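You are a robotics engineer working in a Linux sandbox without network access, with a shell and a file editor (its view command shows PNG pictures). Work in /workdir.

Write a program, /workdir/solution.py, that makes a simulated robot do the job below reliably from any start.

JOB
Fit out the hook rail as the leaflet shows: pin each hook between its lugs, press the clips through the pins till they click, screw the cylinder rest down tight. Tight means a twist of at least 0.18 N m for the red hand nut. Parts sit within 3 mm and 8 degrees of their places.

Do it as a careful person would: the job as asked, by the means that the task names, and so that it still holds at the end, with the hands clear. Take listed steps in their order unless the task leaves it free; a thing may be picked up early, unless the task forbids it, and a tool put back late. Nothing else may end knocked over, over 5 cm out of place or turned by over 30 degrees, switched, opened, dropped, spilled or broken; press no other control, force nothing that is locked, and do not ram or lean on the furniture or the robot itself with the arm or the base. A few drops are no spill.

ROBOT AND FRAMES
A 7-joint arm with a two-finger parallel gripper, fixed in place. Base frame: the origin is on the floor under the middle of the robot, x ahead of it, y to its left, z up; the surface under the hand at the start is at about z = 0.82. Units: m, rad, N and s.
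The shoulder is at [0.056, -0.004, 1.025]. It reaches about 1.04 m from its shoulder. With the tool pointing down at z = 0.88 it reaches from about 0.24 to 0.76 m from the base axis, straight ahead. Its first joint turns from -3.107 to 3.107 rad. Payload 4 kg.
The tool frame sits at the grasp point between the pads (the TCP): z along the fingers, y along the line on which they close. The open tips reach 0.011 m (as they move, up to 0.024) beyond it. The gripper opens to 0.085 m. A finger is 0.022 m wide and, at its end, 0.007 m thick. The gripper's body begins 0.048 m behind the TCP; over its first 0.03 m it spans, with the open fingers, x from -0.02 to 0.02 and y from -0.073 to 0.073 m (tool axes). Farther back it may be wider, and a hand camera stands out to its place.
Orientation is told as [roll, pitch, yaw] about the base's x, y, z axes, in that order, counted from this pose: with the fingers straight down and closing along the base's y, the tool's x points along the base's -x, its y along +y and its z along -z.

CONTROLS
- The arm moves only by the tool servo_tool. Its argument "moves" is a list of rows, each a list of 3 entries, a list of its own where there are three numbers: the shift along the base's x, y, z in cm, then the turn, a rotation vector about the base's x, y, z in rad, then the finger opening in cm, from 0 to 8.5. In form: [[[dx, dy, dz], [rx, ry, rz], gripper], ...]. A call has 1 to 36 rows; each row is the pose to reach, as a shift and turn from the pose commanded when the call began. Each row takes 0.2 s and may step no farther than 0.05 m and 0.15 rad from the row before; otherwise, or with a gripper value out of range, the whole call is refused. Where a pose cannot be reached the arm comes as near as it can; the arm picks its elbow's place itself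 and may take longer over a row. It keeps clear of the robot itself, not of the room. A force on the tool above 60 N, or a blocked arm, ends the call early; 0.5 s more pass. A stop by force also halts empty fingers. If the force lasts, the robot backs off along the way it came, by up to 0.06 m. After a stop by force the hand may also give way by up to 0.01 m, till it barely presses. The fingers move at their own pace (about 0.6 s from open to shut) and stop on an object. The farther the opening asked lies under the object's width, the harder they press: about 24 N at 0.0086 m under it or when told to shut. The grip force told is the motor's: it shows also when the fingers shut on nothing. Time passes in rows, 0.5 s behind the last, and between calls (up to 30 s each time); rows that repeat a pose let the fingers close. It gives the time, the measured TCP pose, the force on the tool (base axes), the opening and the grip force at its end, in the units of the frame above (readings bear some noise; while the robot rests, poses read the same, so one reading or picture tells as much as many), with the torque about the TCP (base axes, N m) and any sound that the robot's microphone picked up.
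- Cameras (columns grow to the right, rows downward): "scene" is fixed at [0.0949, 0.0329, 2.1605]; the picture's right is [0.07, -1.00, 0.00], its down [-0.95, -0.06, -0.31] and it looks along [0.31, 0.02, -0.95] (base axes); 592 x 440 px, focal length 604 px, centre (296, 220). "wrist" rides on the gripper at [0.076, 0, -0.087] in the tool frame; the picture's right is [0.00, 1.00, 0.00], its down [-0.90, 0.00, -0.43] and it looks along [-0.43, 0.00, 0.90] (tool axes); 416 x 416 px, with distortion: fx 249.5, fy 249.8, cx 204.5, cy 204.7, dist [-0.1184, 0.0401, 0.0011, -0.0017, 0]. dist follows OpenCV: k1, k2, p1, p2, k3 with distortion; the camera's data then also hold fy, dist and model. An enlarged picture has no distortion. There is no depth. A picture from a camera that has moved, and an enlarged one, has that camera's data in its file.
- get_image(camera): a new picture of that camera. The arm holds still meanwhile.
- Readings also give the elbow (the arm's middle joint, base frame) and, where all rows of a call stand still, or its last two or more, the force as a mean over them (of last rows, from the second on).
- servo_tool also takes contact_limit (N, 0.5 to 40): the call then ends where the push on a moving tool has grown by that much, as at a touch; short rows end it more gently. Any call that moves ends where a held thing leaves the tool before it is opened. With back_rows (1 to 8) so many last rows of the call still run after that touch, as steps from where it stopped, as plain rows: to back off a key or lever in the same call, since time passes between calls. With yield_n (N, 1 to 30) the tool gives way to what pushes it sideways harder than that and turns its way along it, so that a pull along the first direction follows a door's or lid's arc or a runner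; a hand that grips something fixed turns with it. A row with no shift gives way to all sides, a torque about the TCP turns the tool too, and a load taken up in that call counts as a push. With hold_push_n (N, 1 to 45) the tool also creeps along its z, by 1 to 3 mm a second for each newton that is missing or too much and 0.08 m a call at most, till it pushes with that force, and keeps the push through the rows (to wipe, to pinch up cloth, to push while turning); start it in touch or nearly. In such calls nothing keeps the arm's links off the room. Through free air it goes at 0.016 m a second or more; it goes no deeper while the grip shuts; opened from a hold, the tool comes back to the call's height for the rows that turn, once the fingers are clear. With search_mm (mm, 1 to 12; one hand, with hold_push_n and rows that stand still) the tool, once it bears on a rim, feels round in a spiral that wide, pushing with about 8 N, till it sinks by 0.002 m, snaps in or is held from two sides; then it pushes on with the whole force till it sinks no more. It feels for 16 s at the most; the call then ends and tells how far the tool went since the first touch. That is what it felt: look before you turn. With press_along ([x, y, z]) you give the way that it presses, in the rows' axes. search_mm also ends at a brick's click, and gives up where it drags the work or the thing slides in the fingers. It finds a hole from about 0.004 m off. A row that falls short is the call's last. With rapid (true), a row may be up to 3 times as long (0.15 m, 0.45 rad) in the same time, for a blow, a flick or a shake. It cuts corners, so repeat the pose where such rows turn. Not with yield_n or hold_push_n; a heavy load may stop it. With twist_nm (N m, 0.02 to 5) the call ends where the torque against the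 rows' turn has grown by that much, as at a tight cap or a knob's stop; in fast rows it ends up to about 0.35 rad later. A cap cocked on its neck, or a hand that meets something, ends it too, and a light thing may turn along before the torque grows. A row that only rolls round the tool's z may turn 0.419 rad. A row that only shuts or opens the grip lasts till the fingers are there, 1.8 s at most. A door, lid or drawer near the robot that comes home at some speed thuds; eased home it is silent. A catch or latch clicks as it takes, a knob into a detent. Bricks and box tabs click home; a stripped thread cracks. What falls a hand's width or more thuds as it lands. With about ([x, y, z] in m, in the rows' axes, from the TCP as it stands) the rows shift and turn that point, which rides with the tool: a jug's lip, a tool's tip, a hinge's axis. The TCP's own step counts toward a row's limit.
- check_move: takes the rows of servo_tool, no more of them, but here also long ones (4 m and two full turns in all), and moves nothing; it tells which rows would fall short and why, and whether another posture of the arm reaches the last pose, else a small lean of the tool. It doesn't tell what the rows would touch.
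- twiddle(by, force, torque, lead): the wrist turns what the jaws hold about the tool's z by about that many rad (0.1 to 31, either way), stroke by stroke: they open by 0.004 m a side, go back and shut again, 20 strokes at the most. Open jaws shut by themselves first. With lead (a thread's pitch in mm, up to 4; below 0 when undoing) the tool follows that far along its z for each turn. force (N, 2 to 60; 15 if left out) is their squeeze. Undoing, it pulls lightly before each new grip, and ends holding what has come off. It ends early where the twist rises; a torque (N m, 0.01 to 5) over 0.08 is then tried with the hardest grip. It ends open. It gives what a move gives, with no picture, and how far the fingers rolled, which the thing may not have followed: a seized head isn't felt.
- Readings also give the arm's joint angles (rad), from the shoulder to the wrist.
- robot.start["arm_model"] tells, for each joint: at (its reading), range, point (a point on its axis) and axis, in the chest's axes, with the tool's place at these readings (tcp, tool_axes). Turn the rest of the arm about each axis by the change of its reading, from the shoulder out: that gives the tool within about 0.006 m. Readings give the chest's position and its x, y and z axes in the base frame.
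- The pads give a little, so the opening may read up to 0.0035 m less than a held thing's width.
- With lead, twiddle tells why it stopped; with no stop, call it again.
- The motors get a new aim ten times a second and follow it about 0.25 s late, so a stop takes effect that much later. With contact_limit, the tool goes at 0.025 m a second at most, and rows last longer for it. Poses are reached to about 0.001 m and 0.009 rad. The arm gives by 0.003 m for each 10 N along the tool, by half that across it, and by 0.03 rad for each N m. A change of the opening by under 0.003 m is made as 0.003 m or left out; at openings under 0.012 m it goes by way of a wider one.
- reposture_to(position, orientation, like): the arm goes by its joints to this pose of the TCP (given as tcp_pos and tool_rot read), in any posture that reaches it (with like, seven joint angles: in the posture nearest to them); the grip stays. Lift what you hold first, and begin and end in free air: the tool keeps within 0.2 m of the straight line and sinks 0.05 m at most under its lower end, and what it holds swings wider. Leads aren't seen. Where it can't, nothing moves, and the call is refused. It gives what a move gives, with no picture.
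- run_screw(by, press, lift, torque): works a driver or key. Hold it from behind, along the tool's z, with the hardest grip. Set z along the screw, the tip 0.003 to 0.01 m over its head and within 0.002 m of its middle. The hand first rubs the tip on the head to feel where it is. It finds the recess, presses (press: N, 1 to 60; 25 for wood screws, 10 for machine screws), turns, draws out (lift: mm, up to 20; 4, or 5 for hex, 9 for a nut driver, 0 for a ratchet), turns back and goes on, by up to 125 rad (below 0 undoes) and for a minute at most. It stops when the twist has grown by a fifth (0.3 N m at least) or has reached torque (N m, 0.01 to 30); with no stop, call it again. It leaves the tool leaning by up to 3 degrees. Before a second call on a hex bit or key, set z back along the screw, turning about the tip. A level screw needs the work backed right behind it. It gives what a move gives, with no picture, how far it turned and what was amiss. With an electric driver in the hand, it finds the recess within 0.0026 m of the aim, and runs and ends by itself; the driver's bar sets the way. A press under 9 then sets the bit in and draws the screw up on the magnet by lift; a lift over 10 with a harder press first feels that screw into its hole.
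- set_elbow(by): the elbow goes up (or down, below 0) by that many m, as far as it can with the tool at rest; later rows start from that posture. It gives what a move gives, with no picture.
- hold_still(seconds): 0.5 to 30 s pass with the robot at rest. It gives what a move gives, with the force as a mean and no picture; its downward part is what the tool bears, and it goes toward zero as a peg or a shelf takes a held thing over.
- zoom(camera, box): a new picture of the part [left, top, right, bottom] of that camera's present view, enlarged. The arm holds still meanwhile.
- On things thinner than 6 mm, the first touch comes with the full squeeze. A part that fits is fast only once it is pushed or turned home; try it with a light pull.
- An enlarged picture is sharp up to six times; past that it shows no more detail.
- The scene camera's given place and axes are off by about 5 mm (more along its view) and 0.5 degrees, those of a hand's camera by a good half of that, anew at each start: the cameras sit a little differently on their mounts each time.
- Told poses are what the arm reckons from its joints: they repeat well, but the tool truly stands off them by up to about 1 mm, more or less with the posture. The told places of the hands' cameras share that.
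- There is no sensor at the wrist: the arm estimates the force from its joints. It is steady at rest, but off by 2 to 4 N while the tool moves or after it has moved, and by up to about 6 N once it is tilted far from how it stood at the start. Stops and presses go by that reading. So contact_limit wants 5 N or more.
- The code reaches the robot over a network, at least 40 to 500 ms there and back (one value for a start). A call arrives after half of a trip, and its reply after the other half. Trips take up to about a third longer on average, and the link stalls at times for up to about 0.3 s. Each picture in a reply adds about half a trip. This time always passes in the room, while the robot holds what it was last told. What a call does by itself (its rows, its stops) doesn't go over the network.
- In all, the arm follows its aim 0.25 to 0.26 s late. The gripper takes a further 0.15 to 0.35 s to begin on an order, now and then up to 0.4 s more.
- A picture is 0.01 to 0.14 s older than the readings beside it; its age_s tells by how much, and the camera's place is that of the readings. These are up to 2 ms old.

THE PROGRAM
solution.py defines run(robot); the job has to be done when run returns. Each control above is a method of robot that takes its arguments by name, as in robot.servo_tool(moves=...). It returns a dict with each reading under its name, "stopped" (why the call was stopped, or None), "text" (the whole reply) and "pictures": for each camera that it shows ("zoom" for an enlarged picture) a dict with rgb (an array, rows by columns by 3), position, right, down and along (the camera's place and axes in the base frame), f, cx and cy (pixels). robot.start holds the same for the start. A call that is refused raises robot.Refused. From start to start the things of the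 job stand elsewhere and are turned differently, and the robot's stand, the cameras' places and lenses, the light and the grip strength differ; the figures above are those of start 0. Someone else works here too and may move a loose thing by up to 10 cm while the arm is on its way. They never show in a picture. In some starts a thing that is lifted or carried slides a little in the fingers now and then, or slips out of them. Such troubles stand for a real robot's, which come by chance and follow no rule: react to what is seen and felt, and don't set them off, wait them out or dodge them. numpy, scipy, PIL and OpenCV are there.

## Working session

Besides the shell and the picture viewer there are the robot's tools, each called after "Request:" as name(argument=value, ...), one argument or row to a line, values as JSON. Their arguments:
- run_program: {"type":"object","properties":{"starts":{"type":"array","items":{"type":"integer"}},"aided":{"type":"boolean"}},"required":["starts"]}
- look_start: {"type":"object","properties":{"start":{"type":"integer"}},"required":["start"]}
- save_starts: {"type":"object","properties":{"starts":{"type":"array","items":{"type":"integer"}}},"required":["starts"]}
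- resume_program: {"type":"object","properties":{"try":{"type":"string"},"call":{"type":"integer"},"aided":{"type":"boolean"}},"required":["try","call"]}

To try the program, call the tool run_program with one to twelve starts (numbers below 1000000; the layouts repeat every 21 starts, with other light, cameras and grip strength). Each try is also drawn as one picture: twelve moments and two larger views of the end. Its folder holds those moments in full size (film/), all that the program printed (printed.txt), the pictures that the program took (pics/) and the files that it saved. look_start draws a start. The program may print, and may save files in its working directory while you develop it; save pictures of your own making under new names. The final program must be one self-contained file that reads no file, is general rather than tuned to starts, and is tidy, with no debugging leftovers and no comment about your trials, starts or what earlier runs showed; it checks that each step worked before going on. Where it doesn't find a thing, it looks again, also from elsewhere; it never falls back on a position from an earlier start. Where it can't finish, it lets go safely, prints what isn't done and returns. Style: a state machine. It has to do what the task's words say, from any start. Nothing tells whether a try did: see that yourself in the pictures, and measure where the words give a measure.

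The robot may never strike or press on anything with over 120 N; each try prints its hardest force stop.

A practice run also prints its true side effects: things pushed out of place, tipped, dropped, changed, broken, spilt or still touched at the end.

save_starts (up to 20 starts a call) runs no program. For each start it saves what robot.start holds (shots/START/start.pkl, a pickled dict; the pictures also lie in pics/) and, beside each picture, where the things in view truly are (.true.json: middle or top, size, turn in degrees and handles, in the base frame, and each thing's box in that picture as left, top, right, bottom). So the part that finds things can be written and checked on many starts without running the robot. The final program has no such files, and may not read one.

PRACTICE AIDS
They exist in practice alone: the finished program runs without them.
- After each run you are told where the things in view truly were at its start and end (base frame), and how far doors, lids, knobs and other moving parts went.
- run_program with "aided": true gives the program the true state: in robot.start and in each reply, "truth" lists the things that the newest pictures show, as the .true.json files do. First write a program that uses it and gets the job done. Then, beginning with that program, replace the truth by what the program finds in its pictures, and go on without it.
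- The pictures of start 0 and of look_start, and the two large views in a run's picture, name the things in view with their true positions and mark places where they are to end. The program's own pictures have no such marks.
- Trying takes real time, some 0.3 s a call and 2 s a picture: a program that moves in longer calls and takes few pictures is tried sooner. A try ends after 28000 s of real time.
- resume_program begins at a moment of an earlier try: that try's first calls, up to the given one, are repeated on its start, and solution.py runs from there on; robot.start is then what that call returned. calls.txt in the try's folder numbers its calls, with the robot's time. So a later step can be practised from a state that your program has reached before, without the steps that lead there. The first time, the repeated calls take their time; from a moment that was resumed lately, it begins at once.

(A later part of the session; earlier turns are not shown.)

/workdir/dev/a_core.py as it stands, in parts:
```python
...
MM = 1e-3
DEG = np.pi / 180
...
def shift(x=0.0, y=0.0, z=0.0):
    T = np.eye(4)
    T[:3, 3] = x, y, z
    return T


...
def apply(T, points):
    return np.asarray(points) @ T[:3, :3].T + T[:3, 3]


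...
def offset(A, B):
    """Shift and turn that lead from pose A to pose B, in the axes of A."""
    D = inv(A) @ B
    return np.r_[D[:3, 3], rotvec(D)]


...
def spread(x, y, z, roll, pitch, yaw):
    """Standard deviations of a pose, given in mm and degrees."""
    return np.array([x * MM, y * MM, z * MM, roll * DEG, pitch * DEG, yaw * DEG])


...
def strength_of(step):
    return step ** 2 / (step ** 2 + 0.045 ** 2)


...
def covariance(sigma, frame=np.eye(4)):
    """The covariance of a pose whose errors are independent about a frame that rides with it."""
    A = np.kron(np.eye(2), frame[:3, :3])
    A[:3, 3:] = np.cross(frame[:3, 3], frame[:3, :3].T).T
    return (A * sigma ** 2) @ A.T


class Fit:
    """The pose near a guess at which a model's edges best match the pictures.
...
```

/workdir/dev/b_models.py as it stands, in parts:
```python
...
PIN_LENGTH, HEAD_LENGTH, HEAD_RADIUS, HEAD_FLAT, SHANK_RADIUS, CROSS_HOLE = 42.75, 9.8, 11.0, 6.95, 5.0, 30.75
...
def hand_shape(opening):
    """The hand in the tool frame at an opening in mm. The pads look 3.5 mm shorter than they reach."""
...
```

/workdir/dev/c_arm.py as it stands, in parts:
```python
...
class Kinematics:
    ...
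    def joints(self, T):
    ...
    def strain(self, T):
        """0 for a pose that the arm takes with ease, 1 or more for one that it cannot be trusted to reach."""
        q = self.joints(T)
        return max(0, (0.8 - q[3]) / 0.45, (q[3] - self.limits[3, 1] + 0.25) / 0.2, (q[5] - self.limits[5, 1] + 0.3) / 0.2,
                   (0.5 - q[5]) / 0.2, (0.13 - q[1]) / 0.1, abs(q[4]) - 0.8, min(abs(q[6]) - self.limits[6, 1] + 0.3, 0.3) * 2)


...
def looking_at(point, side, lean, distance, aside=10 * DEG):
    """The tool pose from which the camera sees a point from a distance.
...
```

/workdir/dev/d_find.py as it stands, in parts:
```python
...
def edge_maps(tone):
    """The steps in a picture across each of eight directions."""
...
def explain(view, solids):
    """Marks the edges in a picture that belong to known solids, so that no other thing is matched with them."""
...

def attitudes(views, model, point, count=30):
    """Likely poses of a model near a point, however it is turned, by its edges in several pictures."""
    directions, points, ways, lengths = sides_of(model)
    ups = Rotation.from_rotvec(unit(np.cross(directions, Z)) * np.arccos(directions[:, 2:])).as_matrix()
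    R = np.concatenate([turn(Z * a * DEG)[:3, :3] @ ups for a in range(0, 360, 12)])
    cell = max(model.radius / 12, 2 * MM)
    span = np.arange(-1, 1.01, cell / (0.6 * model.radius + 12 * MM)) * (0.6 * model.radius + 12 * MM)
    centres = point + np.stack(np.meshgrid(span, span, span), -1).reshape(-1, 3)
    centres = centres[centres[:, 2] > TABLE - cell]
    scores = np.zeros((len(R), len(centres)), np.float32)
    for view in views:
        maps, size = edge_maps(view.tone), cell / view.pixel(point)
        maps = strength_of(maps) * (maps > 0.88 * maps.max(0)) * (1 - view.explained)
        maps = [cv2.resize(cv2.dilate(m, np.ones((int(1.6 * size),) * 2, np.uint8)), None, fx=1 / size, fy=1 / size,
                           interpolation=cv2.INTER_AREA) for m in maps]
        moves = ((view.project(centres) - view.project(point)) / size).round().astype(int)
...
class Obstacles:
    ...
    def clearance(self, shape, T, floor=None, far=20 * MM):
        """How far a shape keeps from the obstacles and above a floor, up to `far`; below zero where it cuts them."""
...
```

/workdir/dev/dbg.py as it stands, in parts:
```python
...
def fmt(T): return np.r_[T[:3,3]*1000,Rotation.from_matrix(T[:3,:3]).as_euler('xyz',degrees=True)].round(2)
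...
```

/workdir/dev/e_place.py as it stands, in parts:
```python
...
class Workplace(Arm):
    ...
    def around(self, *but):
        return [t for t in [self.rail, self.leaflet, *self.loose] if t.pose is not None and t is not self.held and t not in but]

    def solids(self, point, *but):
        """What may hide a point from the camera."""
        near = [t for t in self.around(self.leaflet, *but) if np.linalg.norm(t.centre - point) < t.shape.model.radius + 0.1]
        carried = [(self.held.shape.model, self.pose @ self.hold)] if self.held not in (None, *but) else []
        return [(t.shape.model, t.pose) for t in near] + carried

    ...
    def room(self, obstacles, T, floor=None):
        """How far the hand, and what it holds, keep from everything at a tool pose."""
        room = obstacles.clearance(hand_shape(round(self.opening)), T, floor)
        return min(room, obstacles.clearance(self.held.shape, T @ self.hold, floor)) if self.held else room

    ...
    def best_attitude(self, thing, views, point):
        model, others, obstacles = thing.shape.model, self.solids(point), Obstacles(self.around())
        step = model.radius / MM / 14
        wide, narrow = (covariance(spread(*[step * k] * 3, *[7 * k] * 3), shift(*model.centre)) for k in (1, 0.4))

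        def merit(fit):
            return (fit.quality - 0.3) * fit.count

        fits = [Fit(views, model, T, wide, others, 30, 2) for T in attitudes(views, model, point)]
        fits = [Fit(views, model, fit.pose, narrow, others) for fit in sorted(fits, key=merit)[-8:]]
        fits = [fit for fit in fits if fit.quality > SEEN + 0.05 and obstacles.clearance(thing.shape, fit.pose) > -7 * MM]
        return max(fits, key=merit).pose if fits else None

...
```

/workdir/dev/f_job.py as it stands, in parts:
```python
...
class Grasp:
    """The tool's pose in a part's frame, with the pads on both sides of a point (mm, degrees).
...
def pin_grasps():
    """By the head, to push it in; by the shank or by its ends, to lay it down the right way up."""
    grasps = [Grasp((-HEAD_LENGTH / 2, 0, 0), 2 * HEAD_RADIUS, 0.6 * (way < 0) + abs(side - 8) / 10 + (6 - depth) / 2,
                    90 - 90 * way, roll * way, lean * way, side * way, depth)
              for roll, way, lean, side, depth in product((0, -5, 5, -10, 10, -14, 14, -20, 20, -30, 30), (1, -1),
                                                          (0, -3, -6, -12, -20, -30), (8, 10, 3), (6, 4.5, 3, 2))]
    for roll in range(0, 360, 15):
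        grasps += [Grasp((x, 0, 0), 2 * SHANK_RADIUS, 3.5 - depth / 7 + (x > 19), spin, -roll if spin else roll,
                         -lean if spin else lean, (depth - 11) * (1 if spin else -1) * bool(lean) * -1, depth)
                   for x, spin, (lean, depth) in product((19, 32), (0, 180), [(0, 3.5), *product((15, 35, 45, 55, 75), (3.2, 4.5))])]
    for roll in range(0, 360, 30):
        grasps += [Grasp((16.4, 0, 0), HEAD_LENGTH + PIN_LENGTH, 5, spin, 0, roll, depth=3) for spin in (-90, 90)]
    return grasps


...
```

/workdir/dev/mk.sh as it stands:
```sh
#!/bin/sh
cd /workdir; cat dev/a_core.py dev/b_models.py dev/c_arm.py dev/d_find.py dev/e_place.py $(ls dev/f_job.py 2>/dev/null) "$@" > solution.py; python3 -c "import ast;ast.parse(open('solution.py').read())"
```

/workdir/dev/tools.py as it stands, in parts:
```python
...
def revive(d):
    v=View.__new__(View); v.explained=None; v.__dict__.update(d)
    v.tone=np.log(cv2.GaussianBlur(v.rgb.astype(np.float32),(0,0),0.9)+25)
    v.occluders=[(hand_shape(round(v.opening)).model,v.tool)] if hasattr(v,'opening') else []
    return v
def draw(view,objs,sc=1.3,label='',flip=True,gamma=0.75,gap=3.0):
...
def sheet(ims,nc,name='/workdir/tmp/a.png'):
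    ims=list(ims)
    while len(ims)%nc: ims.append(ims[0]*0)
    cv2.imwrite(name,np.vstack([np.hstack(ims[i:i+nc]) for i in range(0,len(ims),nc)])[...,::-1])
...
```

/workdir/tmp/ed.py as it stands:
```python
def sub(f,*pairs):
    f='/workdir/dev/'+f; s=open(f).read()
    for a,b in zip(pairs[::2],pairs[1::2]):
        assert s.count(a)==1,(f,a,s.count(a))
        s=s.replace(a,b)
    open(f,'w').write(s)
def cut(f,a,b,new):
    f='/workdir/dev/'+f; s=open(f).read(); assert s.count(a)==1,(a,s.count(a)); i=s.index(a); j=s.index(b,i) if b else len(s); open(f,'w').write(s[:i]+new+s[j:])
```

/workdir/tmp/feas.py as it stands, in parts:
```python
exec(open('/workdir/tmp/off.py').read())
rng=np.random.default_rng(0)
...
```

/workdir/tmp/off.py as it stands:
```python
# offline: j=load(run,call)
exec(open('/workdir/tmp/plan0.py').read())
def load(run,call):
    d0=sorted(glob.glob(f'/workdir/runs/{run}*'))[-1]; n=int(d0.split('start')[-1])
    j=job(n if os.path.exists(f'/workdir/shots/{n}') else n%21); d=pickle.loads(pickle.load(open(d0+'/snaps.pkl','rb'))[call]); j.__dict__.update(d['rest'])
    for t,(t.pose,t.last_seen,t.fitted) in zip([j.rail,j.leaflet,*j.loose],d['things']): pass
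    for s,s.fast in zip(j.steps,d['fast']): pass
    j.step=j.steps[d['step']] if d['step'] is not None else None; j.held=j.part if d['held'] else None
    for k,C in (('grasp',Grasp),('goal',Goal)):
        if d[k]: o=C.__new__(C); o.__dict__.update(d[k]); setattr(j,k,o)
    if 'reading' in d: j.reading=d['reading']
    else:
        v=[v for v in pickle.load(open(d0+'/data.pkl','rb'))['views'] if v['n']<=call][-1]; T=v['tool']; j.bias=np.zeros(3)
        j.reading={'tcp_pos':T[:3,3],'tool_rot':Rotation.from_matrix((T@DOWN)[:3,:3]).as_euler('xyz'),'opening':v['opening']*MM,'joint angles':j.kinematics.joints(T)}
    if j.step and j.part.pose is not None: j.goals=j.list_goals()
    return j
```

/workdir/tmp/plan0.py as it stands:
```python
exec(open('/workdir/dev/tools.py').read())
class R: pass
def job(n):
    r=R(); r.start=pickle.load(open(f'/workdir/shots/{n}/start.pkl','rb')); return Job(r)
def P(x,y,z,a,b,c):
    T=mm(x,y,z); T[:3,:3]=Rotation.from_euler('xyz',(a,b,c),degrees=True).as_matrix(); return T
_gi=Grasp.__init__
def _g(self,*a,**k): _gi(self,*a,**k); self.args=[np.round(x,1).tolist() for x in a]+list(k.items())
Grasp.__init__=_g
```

View /workdir/tmp/a.png

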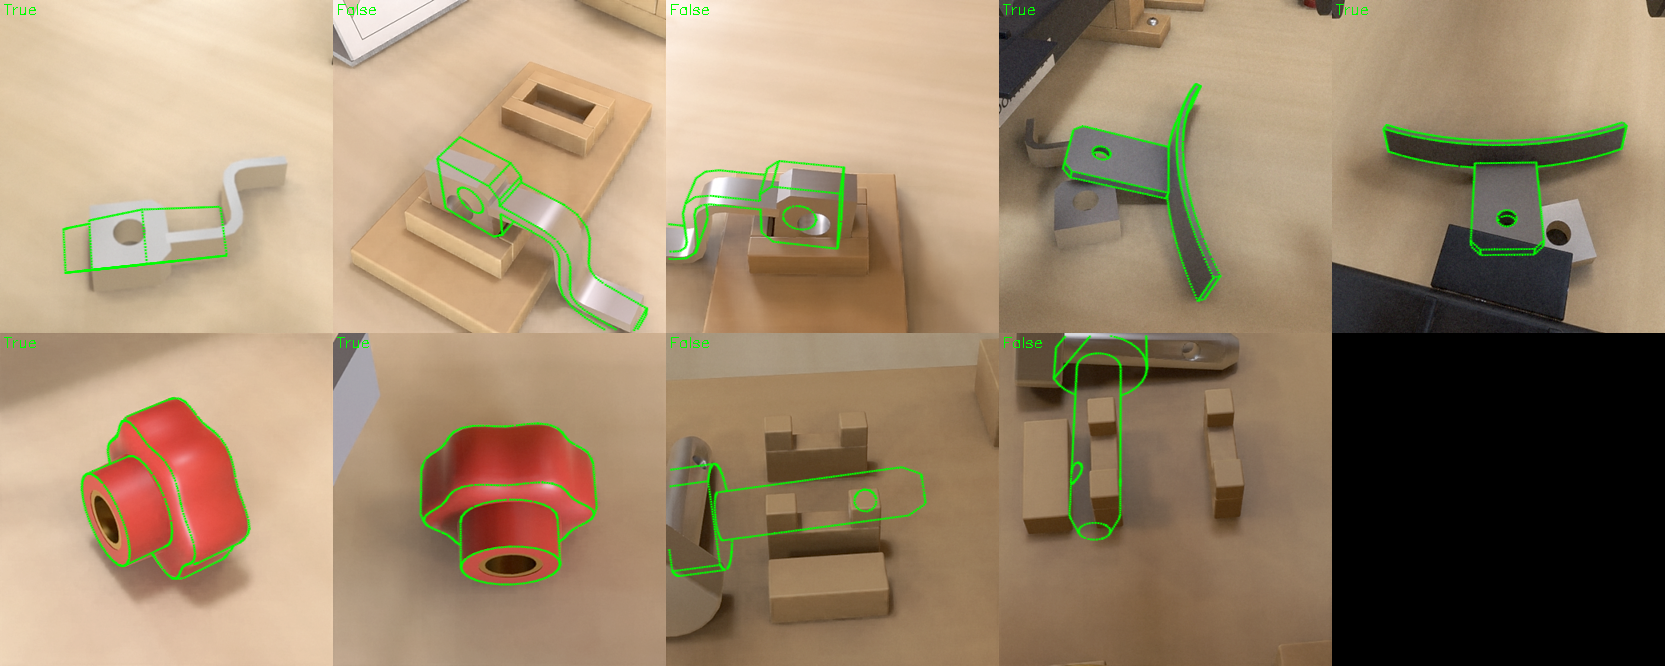

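```bash
cd /workdir; cat > tmp/e.py <<'EOF'
exec(open('/workdir/tmp/ed.py').read())
cut('f_job.py','''    for roll in range(0, 360, 15):
        grasps += [Grasp((x''','''    for roll in range(0, 360, 30):''','''    slants = [(0, 3.5), *product((-35, -15, 15, 35, 45, 55, 75), (3.2, 4.5))]
    for x, roll, way, (lean, depth) in product((19, 32), range(0, 360, 15), (1, -1), slants):
        grasps.append(Grasp((x, 0, 0), 2 * SHANK_RADIUS, 5.2 - depth / 2 + (x > 19), 90 - 90 * way, roll * way, lean * way,
                            np.sign(lean) * (11 - depth) * way, depth))
''')
sub('e_place.py','''        fits = [Fit(views, model, T, wide, others, 30, 2) for T in attitudes(views, model, point)]
''','''        guesses = attitudes(views, model, point)
        guesses += attitudes(views, model, apply(guesses[0], model.centre))
        fits = [Fit(views, model, T, wide, others, 30, 2) for T in guesses]
''')
sub('d_find.py','point, count=30):','point, count=16):','''    span = np.arange(-1, 1.01, cell / (0.6 * model.radius + 12 * MM)) * (0.6 * model.radius + 12 * MM)
''','''    span = np.arange(-12, 13) * cell
''')
EOF
python3 tmp/e.py; python3 tmp/t.py; dev/mk.sh dev/dbg.py dev/drop.py tmp/cfg.py; V="  fit " tmp/lg.sh 030_start9 470 482
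```

```text
[('cylinder hook', 2044, 1474, 0), ('left pin', 3048, 3048, 0), ('left clip', 1056, 1056, 0), ('hose hook', 2044, 1396, 0), ('right pin', 3048, 3048, 0), ('right clip', 1056, 1056, 0), ('cylinder rest', 1346, 862, 0), ('hand nut', 2124, 2124, 0)]
[[19, 0, 0], 10.0, 3.6, 0, 0, -35, -7.8, 3.2] 1.7 [ 0.57  0.   -0.82]
[[19, 0, 0], 10.0, 3.6, 0, 0, -15, -7.8, 3.2] 2.3 [ 0.26  0.   -0.97]
[[19, 0, 0], 10.0, 3.6, 0, 0, 15, 7.8, 3.2] 2.1 [-0.26  0.   -0.97]
[[19, 0, 0], 10.0, 3.6, 0, 0, 35, 7.8, 3.2] 1.6 [-0.57  0.   -0.82]
[[19, 0, 0], 10.0, 3.6, 0, 0, 45, 7.8, 3.2] 1.6 [-0.71  0.   -0.71]
[[19, 0, 0], 10.0, 3.6, 0, 0, 55, 7.8, 3.2] 1.7 [-0.82  0.   -0.57]
[[19, 0, 0], 10.0, 3.6, 0, 0, 75, 7.8, 3.2] -22.3 [-0.97  0.   -0.26]
[[19, 0, 0], 10.0, 3.6, 180, 0, 35, 7.8, 3.2] 1.7 [ 0.57 -0.   -0.82]
[[19, 0, 0], 10.0, 3.6, 180, 0, 15, 7.8, 3.2] 2.3 [ 0.26 -0.   -0.97]
[[19, 0, 0], 10.0, 3.6, 180, 0, -15, -7.8, 3.2] 2.1 [-0.26  0.   -0.97]
[[19, 0, 0], 10.0, 3.6, 180, 0, -35, -7.8, 3.2] 1.6 [-0.57  0.   -0.82]
[[19, 0, 0], 10.0, 3.6, 180, 0, -45, -7.8, 3.2] -4.4 [-0.71  0.   -0.71]
[[19, 0, 0], 10.0, 3.6, 180, 0, -55, -7.8, 3.2] -27.7 [-0.82  0.   -0.57]
[[19, 0, 0], 10.0, 3.6, 180, 0, -75, -7.8, 3.2] -70.7 [-0.97  0.   -0.26]
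030_start7 hose hook [248] None 0.0 1.6 4.0
030_start9 hose hook [411, 419] None 0.1 1.9 5.2
030_start0 cylinder rest [461, 467] [569.83  79.12 834.37  18.15  -0.14 -76.01] 0.0 2.2 6.6
030_start9 hand nut [544, 546] None 0.0 3.1 7.3
030_start10 right pin [290, 292] [ 482.73 -184.63  838.65 -143.18    9.25   -2.03] 0.1 2.6 5.9
[478] !! TROUBLE there is no place from which to look at the hose hook
[478] == recover hose hook t 1007
[478] == find hose hook t 1007
[480] !! TROUBLE there is no place from which to look at the hose hook
[480] == recover hose hook t 1012
[480] GIVEN UP hose hook
[480] == find cylinder rest t 1012
```

```bash
cd /workdir; cat > tmp/t2.py <<'EOF'
exec(open('/workdir/tmp/off.py').read())
j=load('030_start9',478); print(fmt(j.pose), j.reading['joint angles'], j.kinematics.joints(j.pose), j.kinematics.strain(j.pose)); h=j.part
print(fmt(h.pose), j.room(Obstacles(j.around()),j.pose))
c=h.centre; n=0
for s in np.arange(12)*30*DEG:
    print([ (round(float(j.kinematics.strain(T)),1),round(float(Obstacles(j.around()).clearance(hand_shape(85),T)/MM))) for slope in (0,25,45) for T in [looking_at(c,s,slope*DEG,0.21)]])
EOF
python3 tmp/t2.py
cat > tmp/t.py <<'EOF'
exec(open('/workdir/tmp/off.py').read())
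ims=[]
for run,call,ns,name,p in (('030_start9',401,[411,419,424],'hose hook',(0.106,0.616,0.838)),('030_start9',546,[543,546],'hand nut',(.385,.338,.833))):
    j=load(run,call); th=[t for t in j.loose if t.name==name][0]; j.held=None; th.pose=None; p=np.array(p)
    D=pickle.load(open(f'/workdir/runs/{run}/data.pkl','rb')); V={v['n']:v for v in D['views']}
    views=[revive(V[min(V,key=lambda k:abs(k-n))]) for n in ns]
    for v in views: explain(v,j.solids(p))
    m=th.shape.model; A=attitudes(views,m,p); step=m.radius/MM/14
    for T in A[:8]:
        f=Fit(views,m,T,covariance(spread(*[step]*3,7,7,7),shift(*m.centre)),j.solids(p),30,2); print(fmt(T),round(f.quality,2),f.count,offset(T,f.pose)/U, round(Obstacles(j.around()).clearance(th.shape,f.pose)/MM,1))
    for v in views: ims.append(draw(v,[(m,A[0])],0.8))
    mp=edge_maps(views[0].tone); mp=(strength_of(mp)*(mp>0.88*mp.max(0))*(1-views[0].explained)).max(0); ims.append(cv2.resize(np.dstack([mp*255]*3).astype(np.uint8),None,fx=.8,fy=.8)[::-1,::-1])
sheet(ims,4)
EOF
python3 tmp/t.py
```

```text
[ 120.51  674.07 1068.54  179.83  -45.32  160.18] [1.042, 0.981, -0.442, 0.56, -0.426, 1.587, 1.487] [ 1.16  0.96  0.    0.55 -0.79  1.66  1.57] 0.5623343610879247
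[-187.22  876.07  833.09   -0.     -0.01   57.93] 0.02
[(1.8, 20), (1.8, 20), (1.8, 20)]
[(1.8, 20), (1.8, 20), (1.8, 20)]
[(1.8, 20), (1.8, 20), (2.1, 20)]
[(1.8, 20), (1.8, 20), (2.6, 20)]
[(1.8, 20), (1.8, 20), (2.6, 20)]
[(1.8, 20), (1.8, 20), (2.1, 20)]
[(1.8, 20), (1.8, 20), (1.8, 20)]
[(1.8, 20), (1.8, 20), (1.8, 20)]
[(1.8, 20), (1.8, 20), (1.8, 20)]
[(1.8, 20), (1.8, 20), (1.8, 20)]
[(1.8, 20), (1.8, 20), (1.8, 20)]
[(1.8, 20), (1.8, 20), (1.8, 20)]
[116.73 637.22 848.1   45.69  68.59  20.06] 0.1 995 [ 8.97  3.9   5.32  5.95 -7.88 -4.85] -7.7
[125.94 641.56 842.57  14.37  52.1   -4.95] 0.09 794 [ 4.43  2.33 -2.82 -1.3  -7.02  2.58] -14.6
[118.42 638.06 841.55  80.96   9.29 -28.06] 0.71 692 [ 1.51  0.37  0.67  2.62 -6.68  8.42] -9.7
[123.56 639.   842.36 -14.79  57.82 -44.2 ] 0.1 960 [ 3.88  1.66 -2.17 -2.82 -5.4   0.48] -13.6
[120.58 639.27 849.21 -45.27  51.82 -82.9 ] 0.11 1185 [ 1.82  1.13  3.69  8.17 -0.64 11.5 ] -2.2
[125.47 631.1  858.3  -23.3   79.02 -43.3 ] 0.12 1163 [ 4.83  3.01 -0.05 12.67 -8.28 -5.46] 5.0
[131.43 628.64 857.57 144.45  68.74 117.78] 0.1 981 [ 3.13  2.8   0.31  6.68 -7.24  5.22] -4.3
[119.34 641.34 835.86  76.18 -10.35 -32.12] 0.7 699 [  3.59   4.3    4.94   6.84   0.48 -10.44] -9.6
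[381.03 342.71 830.54  62.37 -16.35  50.06] 0.23 834 [-1.5   0.43 -1.15  8.56  4.74 -7.47] -1.1
[ 379.5   340.6   840.97 -163.63   34.05 -177.67] 0.19 963 [ 0.73 -0.29 -1.5   4.35 -8.97 -0.5 ] -2.3
[381.08 342.88 830.74 -26.11 -61.75 159.79] 0.25 850 [  2.51   0.5   -2.28   1.94 -13.     7.29] -0.7
[379.72 338.91 841.47 173.84  31.8  158.61] 0.18 935 [-1.47  1.18  0.32 11.3  -0.82  1.96] -3.1
[378.86 339.98 840.67 157.25  33.95 125.21] 0.19 1002 [ 0.45  0.05 -2.55  1.86 -4.23  4.87] -1.6
[376.13 339.83 842.07 144.54 -30.06  39.96] 0.17 974 [-0.22 -0.79  0.61 -5.23 -2.65  4.36] -3.6
[373.47 336.85 841.57 131.6   -9.39  75.3 ] 0.17 976 [ 0.53  0.25  0.06 -1.55 -2.98  0.95] -2.3
[ 376.25  340.52  841.97 -134.05    1.75 -112.13] 0.18 982 [ 0.05  0.37  0.33  1.16 -0.8   1.12] -2.5
```

View /workdir/tmp/a.png

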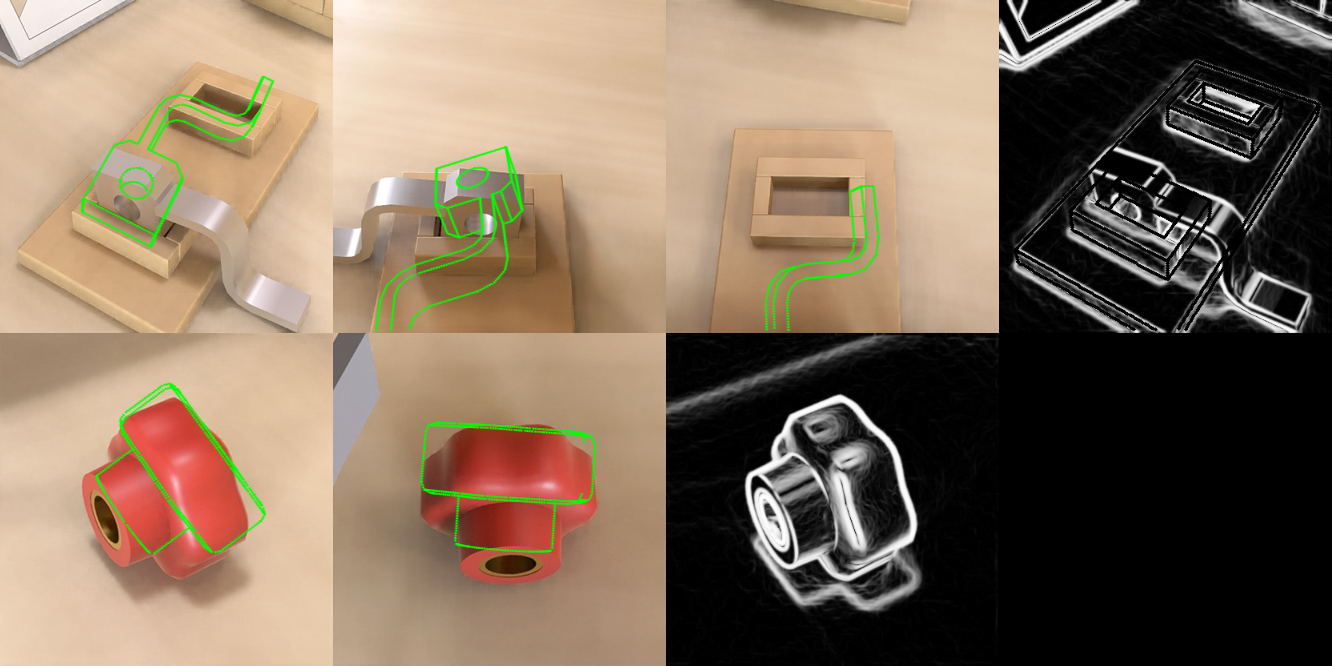

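```bash
cd /workdir; wc -l dev/*.py; cat dev/mk.sh; cat tmp/t.py; cat tmp/cfg.py
```

```text
   338 dev/a_core.py
   155 dev/b_models.py
    61 dev/ba.py
    32 dev/ba2.py
    16 dev/ba3.py
   209 dev/c_arm.py
    85 dev/calib.py
   242 dev/d_find.py
   112 dev/dbg.py
    44 dev/drop.py
    12 dev/e1.py
    32 dev/e2.py
    36 dev/e3.py
   413 dev/e_place.py
   560 dev/f_job.py
    74 dev/lib0.py
    25 dev/tools.py
    14 dev/x1.py
    19 dev/x2.py
    14 dev/x3.py
  2493 total
#!/bin/sh
cd /workdir; cat dev/a_core.py dev/b_models.py dev/c_arm.py dev/d_find.py dev/e_place.py $(ls dev/f_job.py 2>/dev/null) "$@" > solution.py; python3 -c "import ast;ast.parse(open('solution.py').read())"
exec(open('/workdir/tmp/off.py').read())
ims=[]
for run,call,ns,name,p in (('030_start9',401,[411,419,424],'hose hook',(0.106,0.616,0.838)),('030_start9',546,[543,546],'hand nut',(.385,.338,.833))):
    j=load(run,call); th=[t for t in j.loose if t.name==name][0]; j.held=None; th.pose=None; p=np.array(p)
    D=pickle.load(open(f'/workdir/runs/{run}/data.pkl','rb')); V={v['n']:v for v in D['views']}
    views=[revive(V[min(V,key=lambda k:abs(k-n))]) for n in ns]
    for v in views: explain(v,j.solids(p))
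    m=th.shape.model; A=attitudes(views,m,p); step=m.radius/MM/14
    for T in A[:8]:
        f=Fit(views,m,T,covariance(spread(*[step]*3,7,7,7),shift(*m.centre)),j.solids(p),30,2); print(fmt(T),round(f.quality,2),f.count,offset(T,f.pose)/U, round(Obstacles(j.around()).clearance(th.shape,f.pose)/MM,1))
    for v in views: ims.append(draw(v,[(m,A[0])],0.8))
    mp=edge_maps(views[0].tone); mp=(strength_of(mp)*(mp>0.88*mp.max(0))*(1-views[0].explained)).max(0); ims.append(cv2.resize(np.dstack([mp*255]*3).astype(np.uint8),None,fx=.8,fy=.8)[::-1,::-1])
sheet(ims,4)
SEED=1; WHICH=['hook','pin','clip','rest','nut']
```

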